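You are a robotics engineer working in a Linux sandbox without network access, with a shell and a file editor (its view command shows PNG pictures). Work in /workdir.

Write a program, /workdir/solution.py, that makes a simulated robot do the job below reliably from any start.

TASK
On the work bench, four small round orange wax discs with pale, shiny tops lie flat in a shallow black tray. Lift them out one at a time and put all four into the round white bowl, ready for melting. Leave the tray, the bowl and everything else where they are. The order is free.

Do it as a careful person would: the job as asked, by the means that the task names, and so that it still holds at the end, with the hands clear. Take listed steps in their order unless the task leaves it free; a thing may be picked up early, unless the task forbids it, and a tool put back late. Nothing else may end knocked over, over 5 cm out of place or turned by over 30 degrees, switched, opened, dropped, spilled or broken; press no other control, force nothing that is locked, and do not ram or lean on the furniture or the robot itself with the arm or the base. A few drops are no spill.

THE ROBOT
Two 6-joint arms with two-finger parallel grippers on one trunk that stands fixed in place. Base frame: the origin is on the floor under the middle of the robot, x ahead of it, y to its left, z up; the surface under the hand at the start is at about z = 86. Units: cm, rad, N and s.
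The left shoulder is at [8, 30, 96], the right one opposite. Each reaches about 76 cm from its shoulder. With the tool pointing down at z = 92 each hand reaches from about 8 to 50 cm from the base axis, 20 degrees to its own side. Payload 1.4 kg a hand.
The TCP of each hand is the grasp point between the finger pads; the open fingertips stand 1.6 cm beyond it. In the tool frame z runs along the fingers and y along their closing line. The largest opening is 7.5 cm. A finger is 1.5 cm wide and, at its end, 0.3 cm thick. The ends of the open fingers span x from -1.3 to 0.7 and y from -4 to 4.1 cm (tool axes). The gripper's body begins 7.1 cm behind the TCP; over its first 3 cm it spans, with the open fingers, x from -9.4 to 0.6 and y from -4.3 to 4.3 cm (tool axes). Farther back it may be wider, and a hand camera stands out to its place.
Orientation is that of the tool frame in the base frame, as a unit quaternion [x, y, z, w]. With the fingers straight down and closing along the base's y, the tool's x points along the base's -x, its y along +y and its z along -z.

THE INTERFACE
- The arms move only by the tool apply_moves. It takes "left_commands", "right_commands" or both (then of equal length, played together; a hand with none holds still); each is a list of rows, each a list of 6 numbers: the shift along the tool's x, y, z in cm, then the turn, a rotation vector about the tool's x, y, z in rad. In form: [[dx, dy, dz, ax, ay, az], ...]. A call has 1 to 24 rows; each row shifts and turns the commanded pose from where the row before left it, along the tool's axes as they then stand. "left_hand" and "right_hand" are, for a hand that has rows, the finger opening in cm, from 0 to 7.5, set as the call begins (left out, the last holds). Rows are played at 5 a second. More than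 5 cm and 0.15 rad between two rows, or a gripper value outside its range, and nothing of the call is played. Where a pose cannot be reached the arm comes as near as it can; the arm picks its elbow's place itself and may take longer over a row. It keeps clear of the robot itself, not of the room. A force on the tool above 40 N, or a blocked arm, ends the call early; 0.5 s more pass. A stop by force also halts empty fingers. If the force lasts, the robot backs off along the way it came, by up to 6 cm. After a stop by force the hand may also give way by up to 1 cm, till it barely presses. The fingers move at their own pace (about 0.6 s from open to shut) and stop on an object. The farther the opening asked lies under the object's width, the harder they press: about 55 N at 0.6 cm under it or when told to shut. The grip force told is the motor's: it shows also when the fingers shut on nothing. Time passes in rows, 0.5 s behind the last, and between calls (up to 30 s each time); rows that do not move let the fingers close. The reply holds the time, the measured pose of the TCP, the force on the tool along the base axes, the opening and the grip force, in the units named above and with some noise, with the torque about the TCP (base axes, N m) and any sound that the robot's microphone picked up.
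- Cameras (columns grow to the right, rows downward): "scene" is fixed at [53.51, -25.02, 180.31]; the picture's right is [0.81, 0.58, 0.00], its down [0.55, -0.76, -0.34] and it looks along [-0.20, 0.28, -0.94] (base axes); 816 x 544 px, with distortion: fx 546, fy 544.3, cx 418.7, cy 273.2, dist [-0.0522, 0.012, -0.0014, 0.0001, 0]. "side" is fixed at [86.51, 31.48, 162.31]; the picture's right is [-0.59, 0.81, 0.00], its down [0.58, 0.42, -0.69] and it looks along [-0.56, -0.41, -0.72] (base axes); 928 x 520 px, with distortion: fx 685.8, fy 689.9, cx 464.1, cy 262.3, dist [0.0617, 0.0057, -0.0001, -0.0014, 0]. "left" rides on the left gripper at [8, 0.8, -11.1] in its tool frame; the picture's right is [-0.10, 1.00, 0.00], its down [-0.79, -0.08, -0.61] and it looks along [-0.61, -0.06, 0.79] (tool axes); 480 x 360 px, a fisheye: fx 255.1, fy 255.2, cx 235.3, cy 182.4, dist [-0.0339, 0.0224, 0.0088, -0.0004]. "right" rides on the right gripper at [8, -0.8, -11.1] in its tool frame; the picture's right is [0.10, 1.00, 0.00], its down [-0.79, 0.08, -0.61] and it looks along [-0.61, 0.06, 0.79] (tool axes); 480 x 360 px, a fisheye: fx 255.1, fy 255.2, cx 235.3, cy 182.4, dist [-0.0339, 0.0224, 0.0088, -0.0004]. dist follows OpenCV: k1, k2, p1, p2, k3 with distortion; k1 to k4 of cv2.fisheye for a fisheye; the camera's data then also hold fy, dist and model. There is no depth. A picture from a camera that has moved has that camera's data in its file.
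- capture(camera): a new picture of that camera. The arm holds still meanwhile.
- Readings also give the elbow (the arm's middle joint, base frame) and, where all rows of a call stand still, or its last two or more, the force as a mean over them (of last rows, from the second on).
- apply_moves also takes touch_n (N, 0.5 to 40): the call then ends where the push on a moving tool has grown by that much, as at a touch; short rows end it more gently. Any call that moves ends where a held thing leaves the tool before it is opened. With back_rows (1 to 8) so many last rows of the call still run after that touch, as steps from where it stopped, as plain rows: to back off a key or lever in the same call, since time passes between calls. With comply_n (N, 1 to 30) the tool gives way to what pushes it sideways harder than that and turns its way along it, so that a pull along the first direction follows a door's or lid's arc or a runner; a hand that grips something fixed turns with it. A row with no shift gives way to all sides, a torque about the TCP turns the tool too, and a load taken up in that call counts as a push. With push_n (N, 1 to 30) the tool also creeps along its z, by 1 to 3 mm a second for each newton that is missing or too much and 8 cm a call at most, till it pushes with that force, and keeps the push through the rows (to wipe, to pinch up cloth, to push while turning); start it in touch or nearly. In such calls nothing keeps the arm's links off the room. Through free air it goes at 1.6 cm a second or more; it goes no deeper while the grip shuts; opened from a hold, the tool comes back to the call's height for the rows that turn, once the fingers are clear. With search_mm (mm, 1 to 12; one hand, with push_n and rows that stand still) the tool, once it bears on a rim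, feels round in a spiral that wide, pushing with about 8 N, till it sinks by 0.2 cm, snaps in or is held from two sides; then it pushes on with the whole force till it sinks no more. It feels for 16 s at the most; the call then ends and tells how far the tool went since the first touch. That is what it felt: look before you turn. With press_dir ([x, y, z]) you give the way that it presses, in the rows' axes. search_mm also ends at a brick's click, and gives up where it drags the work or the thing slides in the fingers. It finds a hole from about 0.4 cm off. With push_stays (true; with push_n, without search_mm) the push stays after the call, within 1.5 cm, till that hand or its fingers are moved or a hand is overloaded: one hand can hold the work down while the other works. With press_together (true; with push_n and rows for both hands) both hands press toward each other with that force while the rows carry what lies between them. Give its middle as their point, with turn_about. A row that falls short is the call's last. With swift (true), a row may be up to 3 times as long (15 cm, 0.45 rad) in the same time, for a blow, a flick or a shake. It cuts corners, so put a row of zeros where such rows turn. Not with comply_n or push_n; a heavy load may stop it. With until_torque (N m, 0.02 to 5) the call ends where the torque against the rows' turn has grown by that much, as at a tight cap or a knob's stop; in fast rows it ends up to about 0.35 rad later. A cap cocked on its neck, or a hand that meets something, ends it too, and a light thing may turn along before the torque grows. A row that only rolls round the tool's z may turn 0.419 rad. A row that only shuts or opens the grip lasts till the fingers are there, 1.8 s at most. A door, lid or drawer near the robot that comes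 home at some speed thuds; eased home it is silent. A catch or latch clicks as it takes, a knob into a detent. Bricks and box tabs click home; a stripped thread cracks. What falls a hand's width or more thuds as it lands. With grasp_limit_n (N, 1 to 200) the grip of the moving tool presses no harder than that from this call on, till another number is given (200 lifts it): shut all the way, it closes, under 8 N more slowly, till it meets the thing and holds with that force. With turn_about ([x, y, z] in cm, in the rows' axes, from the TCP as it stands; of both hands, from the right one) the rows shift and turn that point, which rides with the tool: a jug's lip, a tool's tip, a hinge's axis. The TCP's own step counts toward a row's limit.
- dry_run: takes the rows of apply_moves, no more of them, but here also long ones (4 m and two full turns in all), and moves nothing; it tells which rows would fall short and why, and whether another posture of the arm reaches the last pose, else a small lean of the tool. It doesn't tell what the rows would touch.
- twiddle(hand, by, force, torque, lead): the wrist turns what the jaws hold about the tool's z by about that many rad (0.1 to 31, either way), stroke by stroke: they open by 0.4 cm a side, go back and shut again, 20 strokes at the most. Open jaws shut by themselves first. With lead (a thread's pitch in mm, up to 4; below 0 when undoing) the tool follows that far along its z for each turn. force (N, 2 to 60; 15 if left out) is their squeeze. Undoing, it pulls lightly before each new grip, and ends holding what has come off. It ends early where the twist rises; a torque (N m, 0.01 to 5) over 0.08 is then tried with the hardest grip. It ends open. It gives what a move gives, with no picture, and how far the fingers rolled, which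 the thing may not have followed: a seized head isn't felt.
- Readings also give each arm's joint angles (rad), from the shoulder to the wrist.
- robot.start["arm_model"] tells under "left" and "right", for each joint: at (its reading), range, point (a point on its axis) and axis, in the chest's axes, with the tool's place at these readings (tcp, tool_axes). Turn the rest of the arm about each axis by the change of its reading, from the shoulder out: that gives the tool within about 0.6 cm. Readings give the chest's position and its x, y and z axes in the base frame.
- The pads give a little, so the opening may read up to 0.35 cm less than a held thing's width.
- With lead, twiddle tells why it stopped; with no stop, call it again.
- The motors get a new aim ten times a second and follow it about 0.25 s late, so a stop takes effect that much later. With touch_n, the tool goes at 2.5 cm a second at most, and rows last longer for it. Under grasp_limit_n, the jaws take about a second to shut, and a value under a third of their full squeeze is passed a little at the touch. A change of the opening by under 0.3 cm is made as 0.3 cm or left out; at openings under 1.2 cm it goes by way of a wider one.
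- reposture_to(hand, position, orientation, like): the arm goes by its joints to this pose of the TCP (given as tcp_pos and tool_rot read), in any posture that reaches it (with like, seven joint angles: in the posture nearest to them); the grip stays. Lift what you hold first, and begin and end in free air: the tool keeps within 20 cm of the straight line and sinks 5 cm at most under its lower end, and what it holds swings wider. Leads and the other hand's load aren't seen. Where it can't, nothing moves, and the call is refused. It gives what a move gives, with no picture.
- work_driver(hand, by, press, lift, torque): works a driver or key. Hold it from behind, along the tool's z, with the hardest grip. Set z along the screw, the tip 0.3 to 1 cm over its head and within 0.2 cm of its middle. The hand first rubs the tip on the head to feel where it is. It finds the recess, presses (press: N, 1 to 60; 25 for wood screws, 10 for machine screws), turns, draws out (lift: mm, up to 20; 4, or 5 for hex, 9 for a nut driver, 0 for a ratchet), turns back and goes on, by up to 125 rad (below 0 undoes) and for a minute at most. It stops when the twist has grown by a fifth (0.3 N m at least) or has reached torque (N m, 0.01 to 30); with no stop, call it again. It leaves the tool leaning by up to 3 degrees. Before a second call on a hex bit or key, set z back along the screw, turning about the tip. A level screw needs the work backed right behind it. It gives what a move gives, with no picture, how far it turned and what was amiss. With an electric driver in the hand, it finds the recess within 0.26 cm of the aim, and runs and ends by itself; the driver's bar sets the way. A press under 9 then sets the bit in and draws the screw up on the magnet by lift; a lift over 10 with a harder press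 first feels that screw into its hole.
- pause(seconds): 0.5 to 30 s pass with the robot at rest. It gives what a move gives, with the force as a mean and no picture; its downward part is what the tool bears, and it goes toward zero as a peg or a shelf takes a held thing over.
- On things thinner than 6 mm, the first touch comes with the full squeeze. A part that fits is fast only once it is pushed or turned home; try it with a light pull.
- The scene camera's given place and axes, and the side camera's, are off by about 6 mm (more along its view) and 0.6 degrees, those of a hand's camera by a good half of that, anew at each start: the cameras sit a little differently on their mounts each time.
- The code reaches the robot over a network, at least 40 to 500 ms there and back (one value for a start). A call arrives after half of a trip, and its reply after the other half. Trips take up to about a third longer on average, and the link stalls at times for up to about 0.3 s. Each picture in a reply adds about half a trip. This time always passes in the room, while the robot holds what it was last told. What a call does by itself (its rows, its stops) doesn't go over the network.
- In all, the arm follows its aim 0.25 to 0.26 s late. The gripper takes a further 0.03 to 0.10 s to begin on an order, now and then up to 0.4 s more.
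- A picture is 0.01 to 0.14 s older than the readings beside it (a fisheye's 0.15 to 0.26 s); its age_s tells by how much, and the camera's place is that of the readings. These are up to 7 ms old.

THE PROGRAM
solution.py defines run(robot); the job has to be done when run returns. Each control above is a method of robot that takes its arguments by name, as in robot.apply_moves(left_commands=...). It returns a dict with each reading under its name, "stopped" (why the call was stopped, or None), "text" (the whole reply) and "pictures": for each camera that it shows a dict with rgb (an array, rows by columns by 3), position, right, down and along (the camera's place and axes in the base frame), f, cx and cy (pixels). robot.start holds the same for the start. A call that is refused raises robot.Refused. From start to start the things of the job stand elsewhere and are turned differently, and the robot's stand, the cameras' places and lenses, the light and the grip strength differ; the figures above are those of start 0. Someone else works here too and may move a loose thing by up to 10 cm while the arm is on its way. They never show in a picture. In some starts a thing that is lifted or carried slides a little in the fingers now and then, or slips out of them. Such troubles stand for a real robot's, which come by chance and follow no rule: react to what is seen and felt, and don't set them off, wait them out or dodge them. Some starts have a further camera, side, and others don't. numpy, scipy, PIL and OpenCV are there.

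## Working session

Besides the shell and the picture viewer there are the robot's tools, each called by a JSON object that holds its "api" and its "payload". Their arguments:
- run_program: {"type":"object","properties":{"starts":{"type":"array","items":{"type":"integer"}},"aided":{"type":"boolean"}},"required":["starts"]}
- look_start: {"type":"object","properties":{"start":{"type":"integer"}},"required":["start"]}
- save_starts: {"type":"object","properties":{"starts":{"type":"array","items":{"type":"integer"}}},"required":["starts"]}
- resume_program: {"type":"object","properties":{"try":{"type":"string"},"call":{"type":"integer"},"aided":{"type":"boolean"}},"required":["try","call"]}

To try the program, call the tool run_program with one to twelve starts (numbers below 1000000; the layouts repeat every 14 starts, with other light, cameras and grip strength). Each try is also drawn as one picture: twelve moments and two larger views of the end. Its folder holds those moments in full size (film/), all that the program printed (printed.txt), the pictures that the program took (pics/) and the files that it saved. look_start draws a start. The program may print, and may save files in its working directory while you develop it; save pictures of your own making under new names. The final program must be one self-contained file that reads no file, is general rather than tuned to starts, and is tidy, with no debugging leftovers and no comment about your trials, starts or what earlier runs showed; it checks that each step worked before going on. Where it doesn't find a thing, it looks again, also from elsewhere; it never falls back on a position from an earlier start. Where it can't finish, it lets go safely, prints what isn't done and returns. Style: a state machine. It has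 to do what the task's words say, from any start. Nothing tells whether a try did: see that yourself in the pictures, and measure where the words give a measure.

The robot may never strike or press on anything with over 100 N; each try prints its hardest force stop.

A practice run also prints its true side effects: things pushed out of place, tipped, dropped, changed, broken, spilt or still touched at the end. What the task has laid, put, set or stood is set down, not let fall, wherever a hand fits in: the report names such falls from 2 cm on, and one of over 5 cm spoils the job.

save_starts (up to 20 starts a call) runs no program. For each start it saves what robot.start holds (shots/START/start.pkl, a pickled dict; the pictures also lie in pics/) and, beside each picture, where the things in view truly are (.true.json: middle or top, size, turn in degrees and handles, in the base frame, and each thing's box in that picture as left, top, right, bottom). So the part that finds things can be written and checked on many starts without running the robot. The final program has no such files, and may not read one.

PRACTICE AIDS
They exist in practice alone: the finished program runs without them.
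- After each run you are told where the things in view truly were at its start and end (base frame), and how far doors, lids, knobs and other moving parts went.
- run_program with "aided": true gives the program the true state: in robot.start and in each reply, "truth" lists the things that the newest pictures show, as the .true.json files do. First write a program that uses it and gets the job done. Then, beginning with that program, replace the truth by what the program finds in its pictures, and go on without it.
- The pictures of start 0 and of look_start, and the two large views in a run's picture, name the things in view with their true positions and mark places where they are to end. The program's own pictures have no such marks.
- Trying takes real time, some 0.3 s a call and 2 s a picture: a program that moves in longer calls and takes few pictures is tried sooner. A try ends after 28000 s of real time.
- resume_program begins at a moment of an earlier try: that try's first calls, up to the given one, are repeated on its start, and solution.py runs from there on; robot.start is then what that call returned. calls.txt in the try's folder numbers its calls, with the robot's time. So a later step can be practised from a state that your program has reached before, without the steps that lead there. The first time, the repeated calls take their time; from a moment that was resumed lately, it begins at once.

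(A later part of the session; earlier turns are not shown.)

```bash
cd /workdir && sed -n 700,1035p solution.py
```

```text
        (tcp, aim_rot), rot = self.aim, self.leaning_to(tip)
        aim = tcp + tip - rot @ TIP - self.tcp, aim_rot @ self.read_rot.T @ rot @ self.twist.T
        self.play([aim], pace=pace, rest=2)

    def lower(self, tip):
        """Glide down to this point in short steps, or till something bears the hand. Gives the height that is left."""
        push = 0.0
        while self.tip[2] > tip[2] + 0.15:
            goal = at_height(tip, max(self.tip[2] - 0.7, tip[2]))
            self.glide(goal)
            push = max(push + self.tip[2] - goal[2], 0.0)
            if push > 0.5 and self.lag > FRICTION_LAG or push > 2 * FRICTION_LAG:
                left = self.tip[2] - tip[2]
                self.play([(self.aim[0] + min(push - 0.1, 0.7) * UP, self.aim[1])])
                return left
        return self.tip[2] - tip[2]

    def lift(self, z, **options):
        if self.tip[2] < z - 1:
            tip = at_height(self.tip, z)
            self.go((tip, self.leaning_to(tip)), rest=0, **options)

    def park(self):
        """Straight up, then out of the fixed cameras' sight."""
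        home = at_height(self.pivot + [24, 10 * np.sign(self.pivot[1]), 0], TRAVEL_Z + 2)
        self.lift(TRAVEL_Z, pace=1.2)
        if gap(self.tip, home) > 2:
            self.go((home, self.attitude(home, least=15)), pace=3.5)

    def view(self, picture=None):
        view = View(picture or self.robot.capture(camera=self.side)["pictures"][self.side])
        if self.camera_shift is None:
            shift, quality = locate_fingers(view, self.tcp, self.read_rot, self.opening)
            if quality > 0.75:
                self.camera_shift = shift
        turn = self.rot @ self.read_rot.T
        view.origin = self.tcp + turn @ (view.origin - self.tcp)
        view.axes = view.axes @ turn.T
        if self.camera_shift is not None:
            view.origin += self.rot @ self.camera_shift
        return view

    def level(self, axis, point):
        """Take this axis, as just seen, to be upright; gives where a point seen with it then lies."""
        turn = Rotation.from_rotvec(np.cross(axis, UP)).as_matrix()
        self.twist = self.read_rot.T @ turn @ self.rot
        return self.tcp + turn @ (point - self.tcp)


# ---------------------------------------------------------------- the job

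class Job:
    """A state machine: each state is a method that returns the next one."""

    def __init__(self, robot):
        self.robot = robot
        self.arms = [Arm(robot, side) for side in ("left", "right")]
        self.cameras = [name for name in ("scene", "side") if name in robot.start["pictures"]]
        self.attempts = self.in_bowl = 0
        self.failed = []  # plans that came to nothing
        self.layout = self.plan = None
        self.relayed = None  # where a disc has just been set down for the other arm
        self.arm = self.arms[0]  # the one at work
        self.bowl = None  # where that arm finds the bowl
        self.load = None  # points of the held disc's foot, from the tip, in tool axes
        self.grip_lean = 0.0

    def run(self):
        state, mishaps = self.prepare, 0
        while state:
            try:
                state = state()
            except (Setback, self.robot.Refused, ValueError) as setback:  # ValueError: a fit broke down
                print(f"Setback in {state.__name__}: {setback}")
                mishaps += 1
                if self.plan and self.load is None:
                    self.failed.append(self.plan)
                if mishaps > 2 * MOST_ATTEMPTS:
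                    state = self.report
                elif self.load is not None and self.arm.holding and state != self.put_back:
                    state = self.put_back
                else:
                    state = self.withdraw

    # States

    def prepare(self):
        """See where the fingers are in the hand cameras."""
        for arm in self.arms:
            arm.view(self.robot.start["pictures"][arm.side])
        return self.withdraw

    def survey(self):
        """Count the discs; look from further places till one is found outside the bowl or all are inside."""
        bowl, tray = None, self.layout and self.layout.tray
        for view in chain(self.views(), self.views()):
            layout = Layout(view, bowl, tray)
            bowl = layout.bowl
            self.in_bowl = min(max(self.in_bowl, len(layout.inside)), max(DISC_COUNT - len(layout.outside), 0))
            if layout.outside and layout.tray:
                self.layout = layout
                return self.choose if self.attempts < MOST_ATTEMPTS else self.report
            if layout.inside and self.in_bowl == DISC_COUNT:
                break
        return self.report

    def choose(self):
        """Settle which disc comes next: the nearest to the arm at the bowl, unless it has given trouble."""
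        placer, helper = sorted(self.arms, key=lambda arm: gap(arm.pivot, self.layout.bowl))
        discs = sorted(self.layout.outside, key=lambda disc: gap(disc, placer.pivot) + 4 * len(self.failed_at(disc)))
        for disc in discs:
            plan = self.plan_for(disc, placer, helper)
            if np.isfinite(plan.cost):
                self.plan, self.arm, self.relayed = plan, plan.arm, None
                self.attempts += 1
                return self.approach
        print("No hand fits in at the discs that are left.")
        return self.report

    def approach(self):
        """Bring the fingers down round the disc, looking at it on the way."""
        arm, plan = self.arm, self.plan
        disc, aside = plan.place + np.median(arm.offsets, axis=0), at_height(plan.aside, 0)
        arm.go(arm.pose_over(disc + aside, TRAVEL_Z - plan.place[2], plan.swing, plan.lean), pace=3.5, opening=OPENING)
        if not self.failed_at(plan.place) and self.bowl_has_moved():
            raise Setback("the bowl has been moved")
        heights = [4.6, max(2.4, plan.aside[2] + 1.6)]
        if gap(plan.place, self.layout.bowl) < BOWL_RADIUS + 9:
            heights.insert(0, 8.0)
        within = 4.5 if self.failed_at(plan.place) else 3.5
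        for height in heights:
            arm.glide(grip_tip(disc + aside, arm.rot) + height * UP)
            if arm.lag > FRICTION_LAG + 0.3:
                raise Setback("something is in the hand's way")
            disc, within = self.sight_disc(disc, within), 1.5
            if disc is None:
                raise Setback("the disc is not where it was")
        if plan.shove is None:
            if arm.lower(grip_tip(disc, arm.rot) + 0.8 * UP) > 0.5:
                raise Setback("the fingers don't get in beside the disc")
            between = self.sight_disc(disc, 1.2)
            disc = disc if between is None else between
        arm.offsets.append(disc - plan.place)
        return self.grip if plan.shove is None else self.shove

    def shove(self):
        arm, plan = self.arm, self.plan
        tip = grip_tip(plan.place + arm.offsets[-1] + plan.aside, arm.rot)
        arm.glide(tip + 1.6 * UP)
        left = arm.lower(tip)
        if left > 0.6:
            raise Setback("the finger doesn't get in beside the disc")
        for share in (0.33, 0.67, 1.0):
            arm.glide(tip + share * plan.shove)
        self.failed.append(plan)  # counts only if the disc is still there
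        return self.withdraw

    def grip(self):
        """The disc tapers, so the fingers shut with their tips pressed on the ground."""
        arm, disc = self.arm, self.plan.place + self.arm.offsets[-1]
        if arm.lower(grip_tip(disc, arm.rot)) > 0.8:
            raise Setback("the fingers don't get down beside the disc")
        arm.glide(grip_tip(disc, arm.rot) - GRIP_PRESS * UP)
        arm.play([], rest=12, opening=0.0, grasp_limit_n=GRIP_FORCE)
        if not SURE_WIDTH[0] < arm.opening < SURE_WIDTH[1]:
            raise Setback("no sure grip")
        foot = np.vstack([ring(DISC_RADIUS, 0, 16), ring(1.0, 0, 8)])
        self.load = (at_height(disc - arm.tip, 0) + foot) @ arm.rot
        self.load[:, 1] -= self.load[:, 1].mean()
        self.grip_lean = lean_of(arm.rot)
        return self.relay if self.plan.relay else self.carry

    def relay(self):
        """Set the disc down for the other arm; on the bench, only once the hand has felt that it is borne."""
        arm, plan = self.arm, self.plan.relay
        if not self.set_down(plan) or plan.place[2] == BENCH_Z and arm.lower(arm.tip - 2 * UP) < 1.0:
            self.failed.append(plan)
            raise Setback("there is no level ground where the disc was to go")
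        self.relayed = plan.place
        return self.withdraw

    def put_back(self):
        self.set_down(self.plan)
        return self.withdraw

    def carry(self):
        """Stay low as far as the bowl, then rise over its rim."""
        arm = self.arm
        bowl = self.bowl_from_afar()
        self.bowl = self.layout.bowl + arm.offsets[-1] if bowl is None else bowl
        low = arm.tip[2] + LOW_CARRY
        arm.lift(low, pace=0.8)
        above, rot = self.pose_over_bowl()
        away, far = unit((arm.tip - above) * [1, 1, 0]), gap(arm.tip, above)
        way = at_height(above + min(far, 12) * away, low), above + min(far, 10) * away
        arm.go(*[(tip, arm.attitude(tip, least=lean_of(rot))) for tip in way], (above, rot), pace=2.0, rest=0)
        return self.line_up

    def line_up(self):
        """Once the bowl is seen under the hand, sink into it and look again, till two looks agree."""
        arm, lined_up = self.arm, False
        for _ in range(6):
            arm.check_hold()
            seen = find_bowl(arm.view(), grid(self.bowl, 12, 0.8, self.bowl[2]))
            moved = np.inf if seen is None else gap(seen, self.bowl)
            if moved > 2.5:
                arm.lift(self.bowl[2] + OVER_RIM)
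            bowl = self.bowl_from_afar() if seen is None else seen
            if bowl is None:
                break
            self.bowl = bowl
            if lined_up and moved < 0.8:
                return self.lay_in_bowl
            lined_up = moved < 2.5 and gap(arm.tip, bowl) < BOWL_RADIUS - 2.5
            if lined_up:
                arm.glide(at_height(self.tip_in_bowl(), bowl[2] - UNDER_RIM), pace=1.4)
            else:
                arm.go(self.pose_over_bowl(), pace=2.0)
        raise Setback("the bowl is not where it was")

    def lay_in_bowl(self):
        arm, tip = self.arm, self.tip_in_bowl()
        arm.glide(at_height(tip, min(tip[2] + 1.8, arm.tip[2])))
        arm.lower(tip + 0.1 * UP)
        arm.check_hold()
        if arm.tip[2] > self.bowl[2] - 1.5:
            raise Setback("the hand doesn't get down into the bowl")
        self.in_bowl += 1
        return self.withdraw

    def withdraw(self):
        """Let go, and clear the fixed cameras' sight."""
        self.plan = self.load = None
        if self.arm.opening < OPENING - 0.3:
            self.arm.play([], rest=4, opening=OPENING)
        for arm in self.arms:
            arm.park()
        return self.survey

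    def report(self):
        if self.in_bowl == DISC_COUNT:
            print("Done: all discs are in the bowl.")
        else:
            print(f"Not done: {DISC_COUNT - self.in_bowl} of the {DISC_COUNT} discs are not known to be in the bowl.")

    # Steps that the states use

    def fixed_view(self, camera):
        return View(self.robot.capture(camera=camera)["pictures"][camera])

    def views(self):
        """Pictures of the bench: by the fixed cameras, then by each hand held over it."""
        yield from map(self.fixed_view, self.cameras)
        for arm in self.arms:
            views = []
            for y in (0.7, 0.1):
                tip = np.array([WORK_MIDDLE[0] - 10, y * arm.pivot[1], TRAVEL_Z + 6])
                arm.go((tip, arm.attitude(tip)), pace=3.5, rest=2)
                views.append(arm.view())
            arm.park()
            yield from views

    def plan_for(self, disc, placer, helper):
        """Whether the disc goes to the bowl, to a place where the placer can take it, or first into the open."""
        layout = self.layout
        plan = self.weighed(plan_grip(placer, layout, disc))
        if self.relayed is not None and gap(disc, self.relayed) < 2 and plan.cost <= SAFE_LEAN:
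            return plan
        if plan.cost > EASY_LEAN:
            fetch = self.weighed(plan_grip(helper, layout, disc))
            relay = plan_relay(helper, placer, layout, disc, self.weighed)
            if max(fetch.cost, relay.cost) < plan.cost - 3:
                plan = fetch._replace(relay=relay)
        cramped = layout.room(disc, disc) < 3.6 or gap(disc, layout.bowl) < BOWL_RADIUS + 5
        if plan.cost > EASY_LEAN and cramped or len(self.failed_at(disc)) > 1:
            plan = cheapest([plan] + [self.weighed(plan_shove(arm, layout, disc)) for arm in self.arms])
        return plan

    def failed_at(self, disc):
        return [plan for plan in self.failed if gap(plan.place, disc) < 2]

    def weighed(self, plan):
        """The plan, dearer for each time that the like of it has failed."""
        alike = [other for other in self.failed_at(plan.place)
                 if other.arm is plan.arm and (other.shove is None) == (plan.shove is None)]
        return plan._replace(cost=plan.cost + 5 * len(alike))

    def sight_disc(self, expected, within):
        found = find_disc(self.arm.view(), expected, within)
        if found is None:
            return None
        disc, axis, quality = found
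        return self.arm.level(axis, disc) if quality > 0.82 and axis[2] > np.cos(np.radians(9)) else disc

    def bowl_has_moved(self):
        """An arm may hide the bowl, but wood in its place shows that it has gone."""
        place = self.layout.bowl + ring(BOWL_RADIUS - 1.5, 0, 32)
        shares = [np.mean(self.fixed_view(camera).shows_wood(place)) for camera in self.cameras[:1]]
        return max(shares, default=0.0) > 0.25

    def bowl_from_afar(self):
        for camera in self.cameras:
            bowl = find_bowl(self.fixed_view(camera), grid(self.layout.bowl, 12, 0.8, BOWL_RIM_Z))
            if bowl is not None:
                return bowl + self.arm.offsets[-1]
        return None

    def pose_over_bowl(self):
        """Just far enough past the rim for the fingers to go down, so that the disc isn't carried high for long."""
        place = self.bowl + 3 * unit((self.arm.tip - self.bowl) * [1, 1, 0])
        return self.arm.pose_over(place - BOWL_DEPTH * UP, BOWL_DEPTH + OVER_RIM, least=BOWL_LEAN)

    def tip_in_bowl(self):
        tip = self.bowl - BOWL_DEPTH * UP
        for _ in range(2):
            tip = self.bowl + plan_in_bowl(self.layout, self.load, self.arm.leaning_to(tip))
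        return tip

    def set_down(self, plan):
        """Lower the held disc onto the plan's place; tells whether it got down there."""
        arm, place = self.arm, plan.place + self.arm.offsets[-1]
        least = max(plan.lean, self.grip_lean - 8)
        load = self.load @ arm.attitude(place + 4 * UP, plan.swing, least).T
        tip = place - at_height(load.mean(axis=0), load[:, 2].min())
        near_bowl = min(gap(arm.tip, self.layout.bowl), gap(tip, self.layout.bowl)) < BOWL_RADIUS + 7
        height = TRAVEL_Z - tip[2] if near_bowl else LOW_CARRY
        arm.lift(tip[2] + height, pace=0.8)
        arm.go(arm.pose_over(tip, height, plan.swing, least), pace=2.0)
        arm.glide(tip + 1.5 * UP)
        left = arm.lower(tip + 0.1 * UP)
        arm.check_hold()
        return left < 1.0


def run(robot):
    Job(robot).run()
```

```bash
cd /workdir && sed -n 90,135p runs/035_start124/calls.txt | cut -c1-260; ls runs/035_start124/pics/*.png | xargs -n1 basename | tr '\n' ' '
```

```text
90 154.2 s apply_moves
91 155.5 s apply_moves
92 159.2 s apply_moves
93 159.4 s capture
94 161.9 s apply_moves
95 165.6 s apply_moves
96 167.4 s apply_moves
97 170.3 s apply_moves
98 170.5 s capture
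99 177.1 s apply_moves
100 177.3 s capture
101 180.2 s apply_moves
102 180.4 s capture
103 182.6 s apply_moves
104 182.8 s capture
105 187.1 s apply_moves
106 187.3 s capture
107 191.6 s apply_moves
108 192.9 s apply_moves
109 194.4 s apply_moves
110 195.8 s apply_moves
111 197.1 s apply_moves
112 200.8 s apply_moves
113 201.0 s capture
114 203.5 s apply_moves
115 208.0 s apply_moves
116 208.2 s capture
117 210.8 s apply_moves
118 211.0 s capture
119 213.2 s apply_moves
120 214.8 s apply_moves
121 216.3 s apply_moves
122 217.6 s apply_moves
123 219.3 s apply_moves
124 221.6 s apply_moves
125 224.3 s apply_moves
126 224.5 s capture
127 228.6 s apply_moves
128 228.8 s capture
129 231.5 s apply_moves
130 231.7 s capture
131 233.9 s apply_moves
132 234.2 s capture
133 236.1 s apply_moves
134 237.6 s apply_moves
135 238.9 s apply_moves
000_left.png 000_right.png 000_scene.png 000_side.png 006_scene.png 008_scene.png 010_right.png 013_right.png 016_right.png 034_scene.png 036_scene.png 038_left.png 041_left.png 044_left.png 051_scene.png 055_left.png 057_left.png 067_scene.png 069_scene.png 071_right.png 074_right.png 078_right.png 097_scene.png 099_scene.png 101_left.png 103_left.png 108_left.png 113_scene.png 119_scene.png 121_scene.png 123_left.png 125_left.png 128_left.png 136_scene.png 139_left.png 141_left.png 150_scene.png 152_scene.png 154_right.png 156_right.png 160_right.png 175_scene.png 177_scene.png 179_left.png 181_left.png 185_left.png 191_scene.png 194_left.png 196_left.png 205_scene.png 207_scene.png 209_right.png 211_right.png 214_right.png 230_scene.png 232_scene.png 234_left.png 236_left.png 240_left.png 244_scene.png 247_left.png 249_left.png 258_scene.png 
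```

```bash
cd /workdir && python3 - <<'E'
from PIL import Image, ImageDraw
import glob
names=['099_scene','108_left','113_scene','119_scene','123_left','150_scene']
W,H=640,427
im=Image.new('RGB',(3*W,2*H))
for i,n in enumerate(names):
    p=Image.open(f'runs/035_start124/pics/{n}.png').convert('RGB'); p.thumbnail((W,H)); 
    ImageDraw.Draw(p).text((5,5),n,fill=(255,255,0))
    im.paste(p,((i%3)*W,(i//3)*H))
im.save('dev/m124.png')
ends=[]
for s in range(113,125):
    f=sorted(glob.glob(f'runs/035_start{s}/film/*.png'))[-1]
    p=Image.open(f).convert('RGB'); p.thumbnail((480,330)); ImageDraw.Draw(p).text((5,5),str(s),fill=(255,255,0)); ends.append(p)
im=Image.new('RGB',(4*480,3*330))
for i,p in enumerate(ends): im.paste(p,((i%4)*480,(i//4)*330))
im.save('dev/ends035.png')
E
for s in $(seq 113 124); do echo "== $s"; cat runs/035_start$s/printed.txt; cmp solution.py runs/035_start$s/solution.py; done
```

```text
== 113
Setback in approach: the disc is not where it was
Done: all discs are in the bowl.
== 114
Done: all discs are in the bowl.
== 115
Setback in approach: the disc is not where it was
Done: all discs are in the bowl.
== 116
Setback in approach: the disc is not where it was
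Done: all discs are in the bowl.
== 117
Setback in approach: the disc is not where it was
Done: all discs are in the bowl.
== 118
Setback in approach: the disc is not where it was
Done: all discs are in the bowl.
== 119
Done: all discs are in the bowl.
== 120
Done: all discs are in the bowl.
== 121
Done: all discs are in the bowl.
== 122
Done: all discs are in the bowl.
== 123
Setback in approach: the disc is not where it was
Done: all discs are in the bowl.
== 124
Setback in lay_in_bowl: stopped in row 3 (left hand): the held thing left the tool; the commanded pose is now the measured one
Setback in put_back: stopped in row 4 (left hand): the held thing left the tool; the commanded pose is now the measured one
Setback in carry: stopped in row 13 (left hand): the held thing left the tool; the commanded pose is now the measured one
Done: all discs are in the bowl.
```

View /workdir/dev/m124.png

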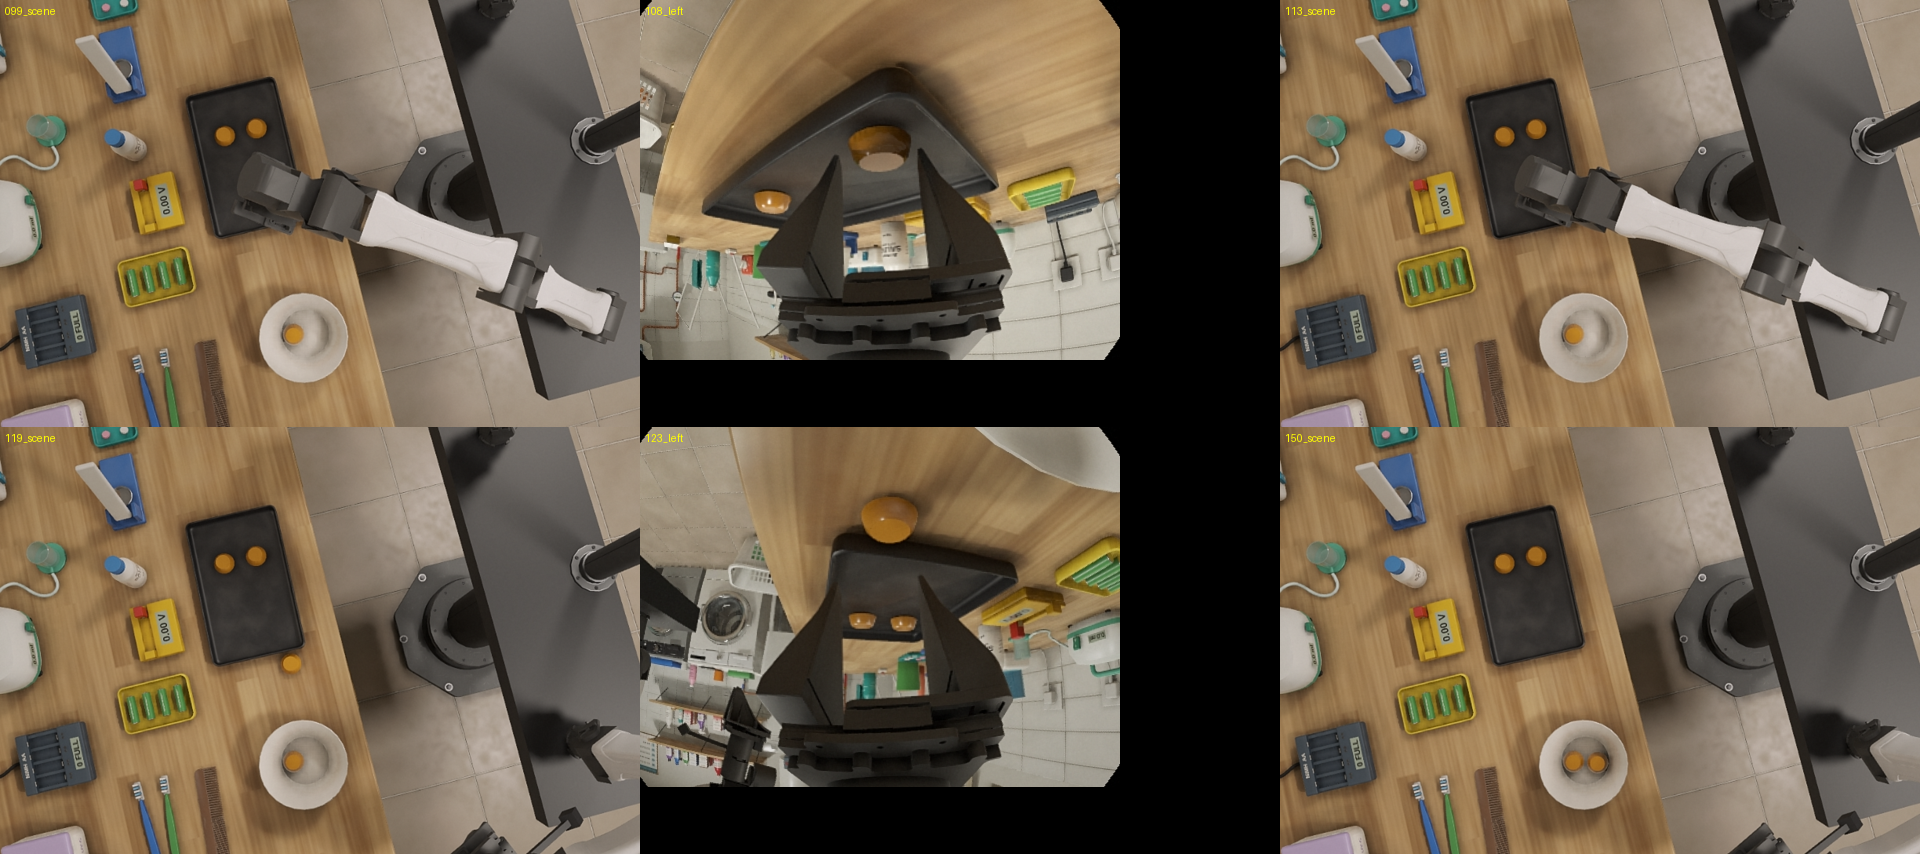

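View /workdir/dev/ends035.png

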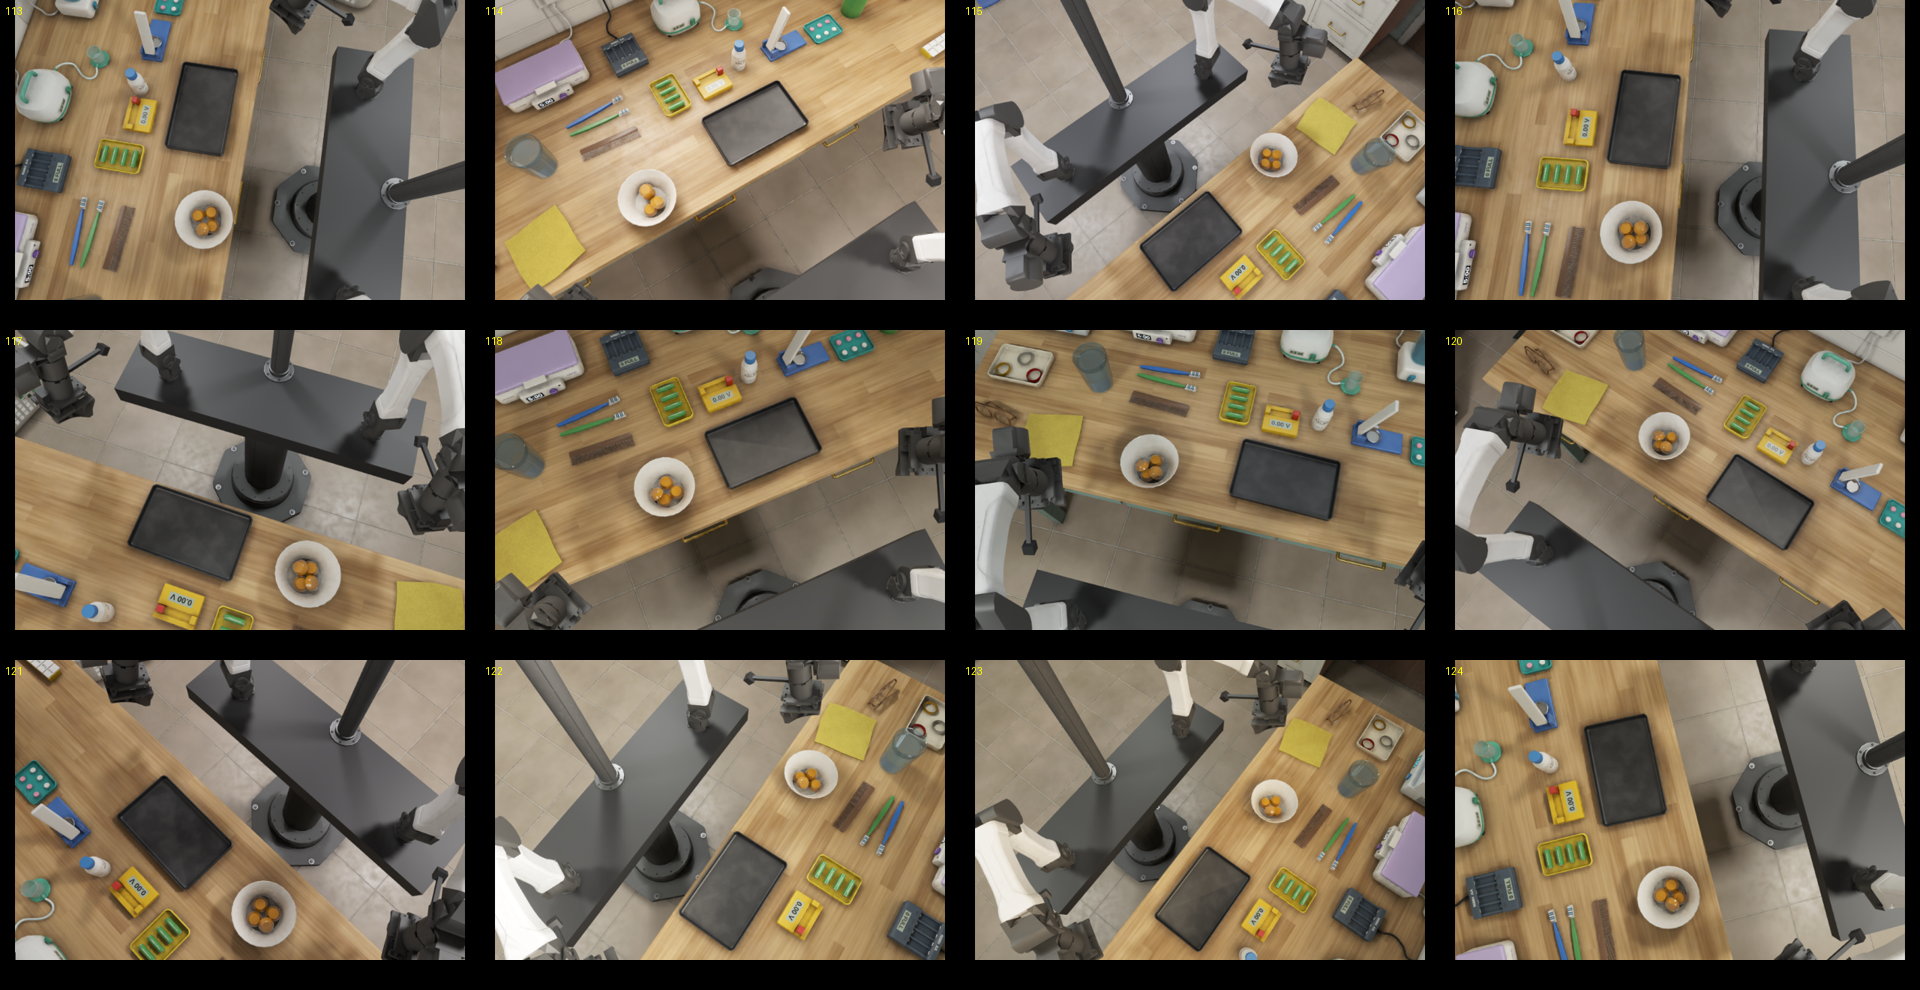

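```bash
cd /workdir && sed -n 40,66p runs/035_start124/calls.txt | cut -c1-200; python3 - <<'E'
from PIL import Image, ImageDraw
names=['pics/051_scene','pics/055_left','pics/057_left','film/03_88s','pics/067_scene','pics/069_scene']
W,H=640,427
im=Image.new('RGB',(3*W,2*H))
for i,n in enumerate(names):
    p=Image.open(f'runs/035_start124/{n}.png').convert('RGB'); p.thumbnail((W,H)); 
    ImageDraw.Draw(p).text((5,5),n,fill=(255,255,0))
    im.paste(p,((i%3)*W,(i//3)*H))
im.save('dev/m124b.png')
E
```

```text
40 70.2 s apply_moves
41 70.4 s capture
42 73.0 s apply_moves
43 76.3 s apply_moves
44 76.6 s capture
45 79.2 s apply_moves
46 79.4 s capture
47 82.0 s apply_moves
48 83.5 s apply_moves
49 85.1 s apply_moves
50 86.6 s apply_moves
51 88.3 s apply_moves
52 90.4 s apply_moves
53 93.3 s apply_moves
54 93.5 s capture
55 98.1 s apply_moves
56 98.3 s capture
57 100.9 s apply_moves
58 101.1 s capture
59 103.6 s apply_moves
60 103.8 s capture
61 105.6 s apply_moves
62 106.9 s apply_moves
63 108.3 s apply_moves
64 108.5 s capture
65 110.1 s apply_moves
66 111.4 s apply_moves
```

View /workdir/dev/m124b.png

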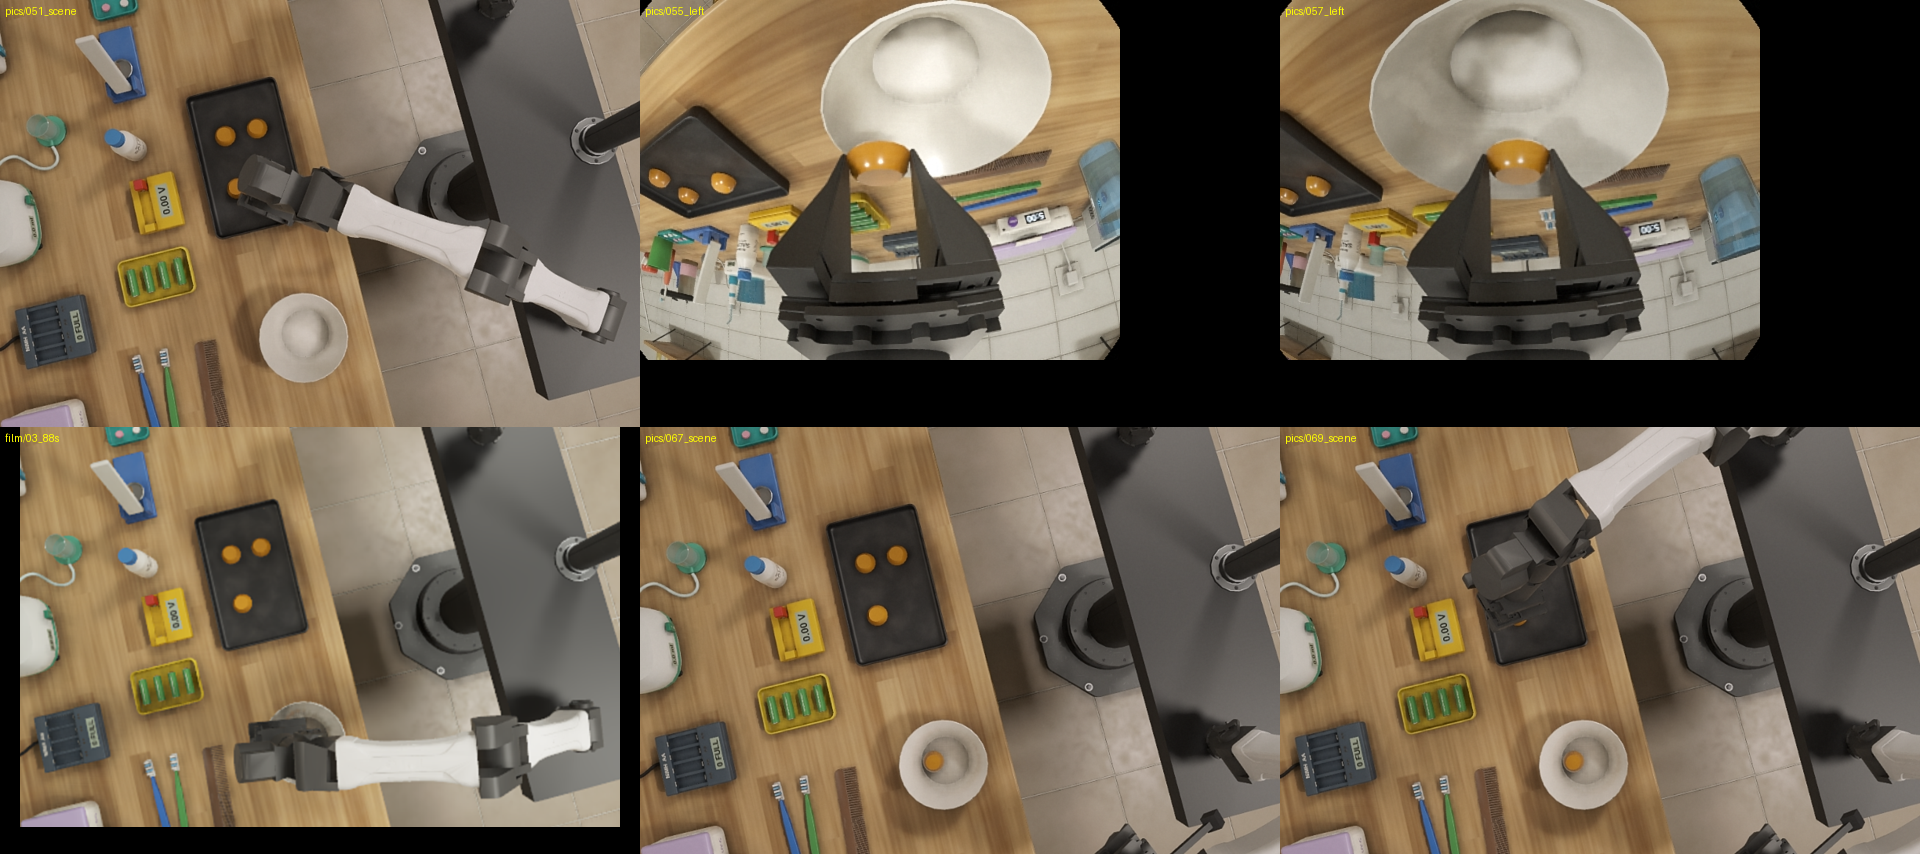

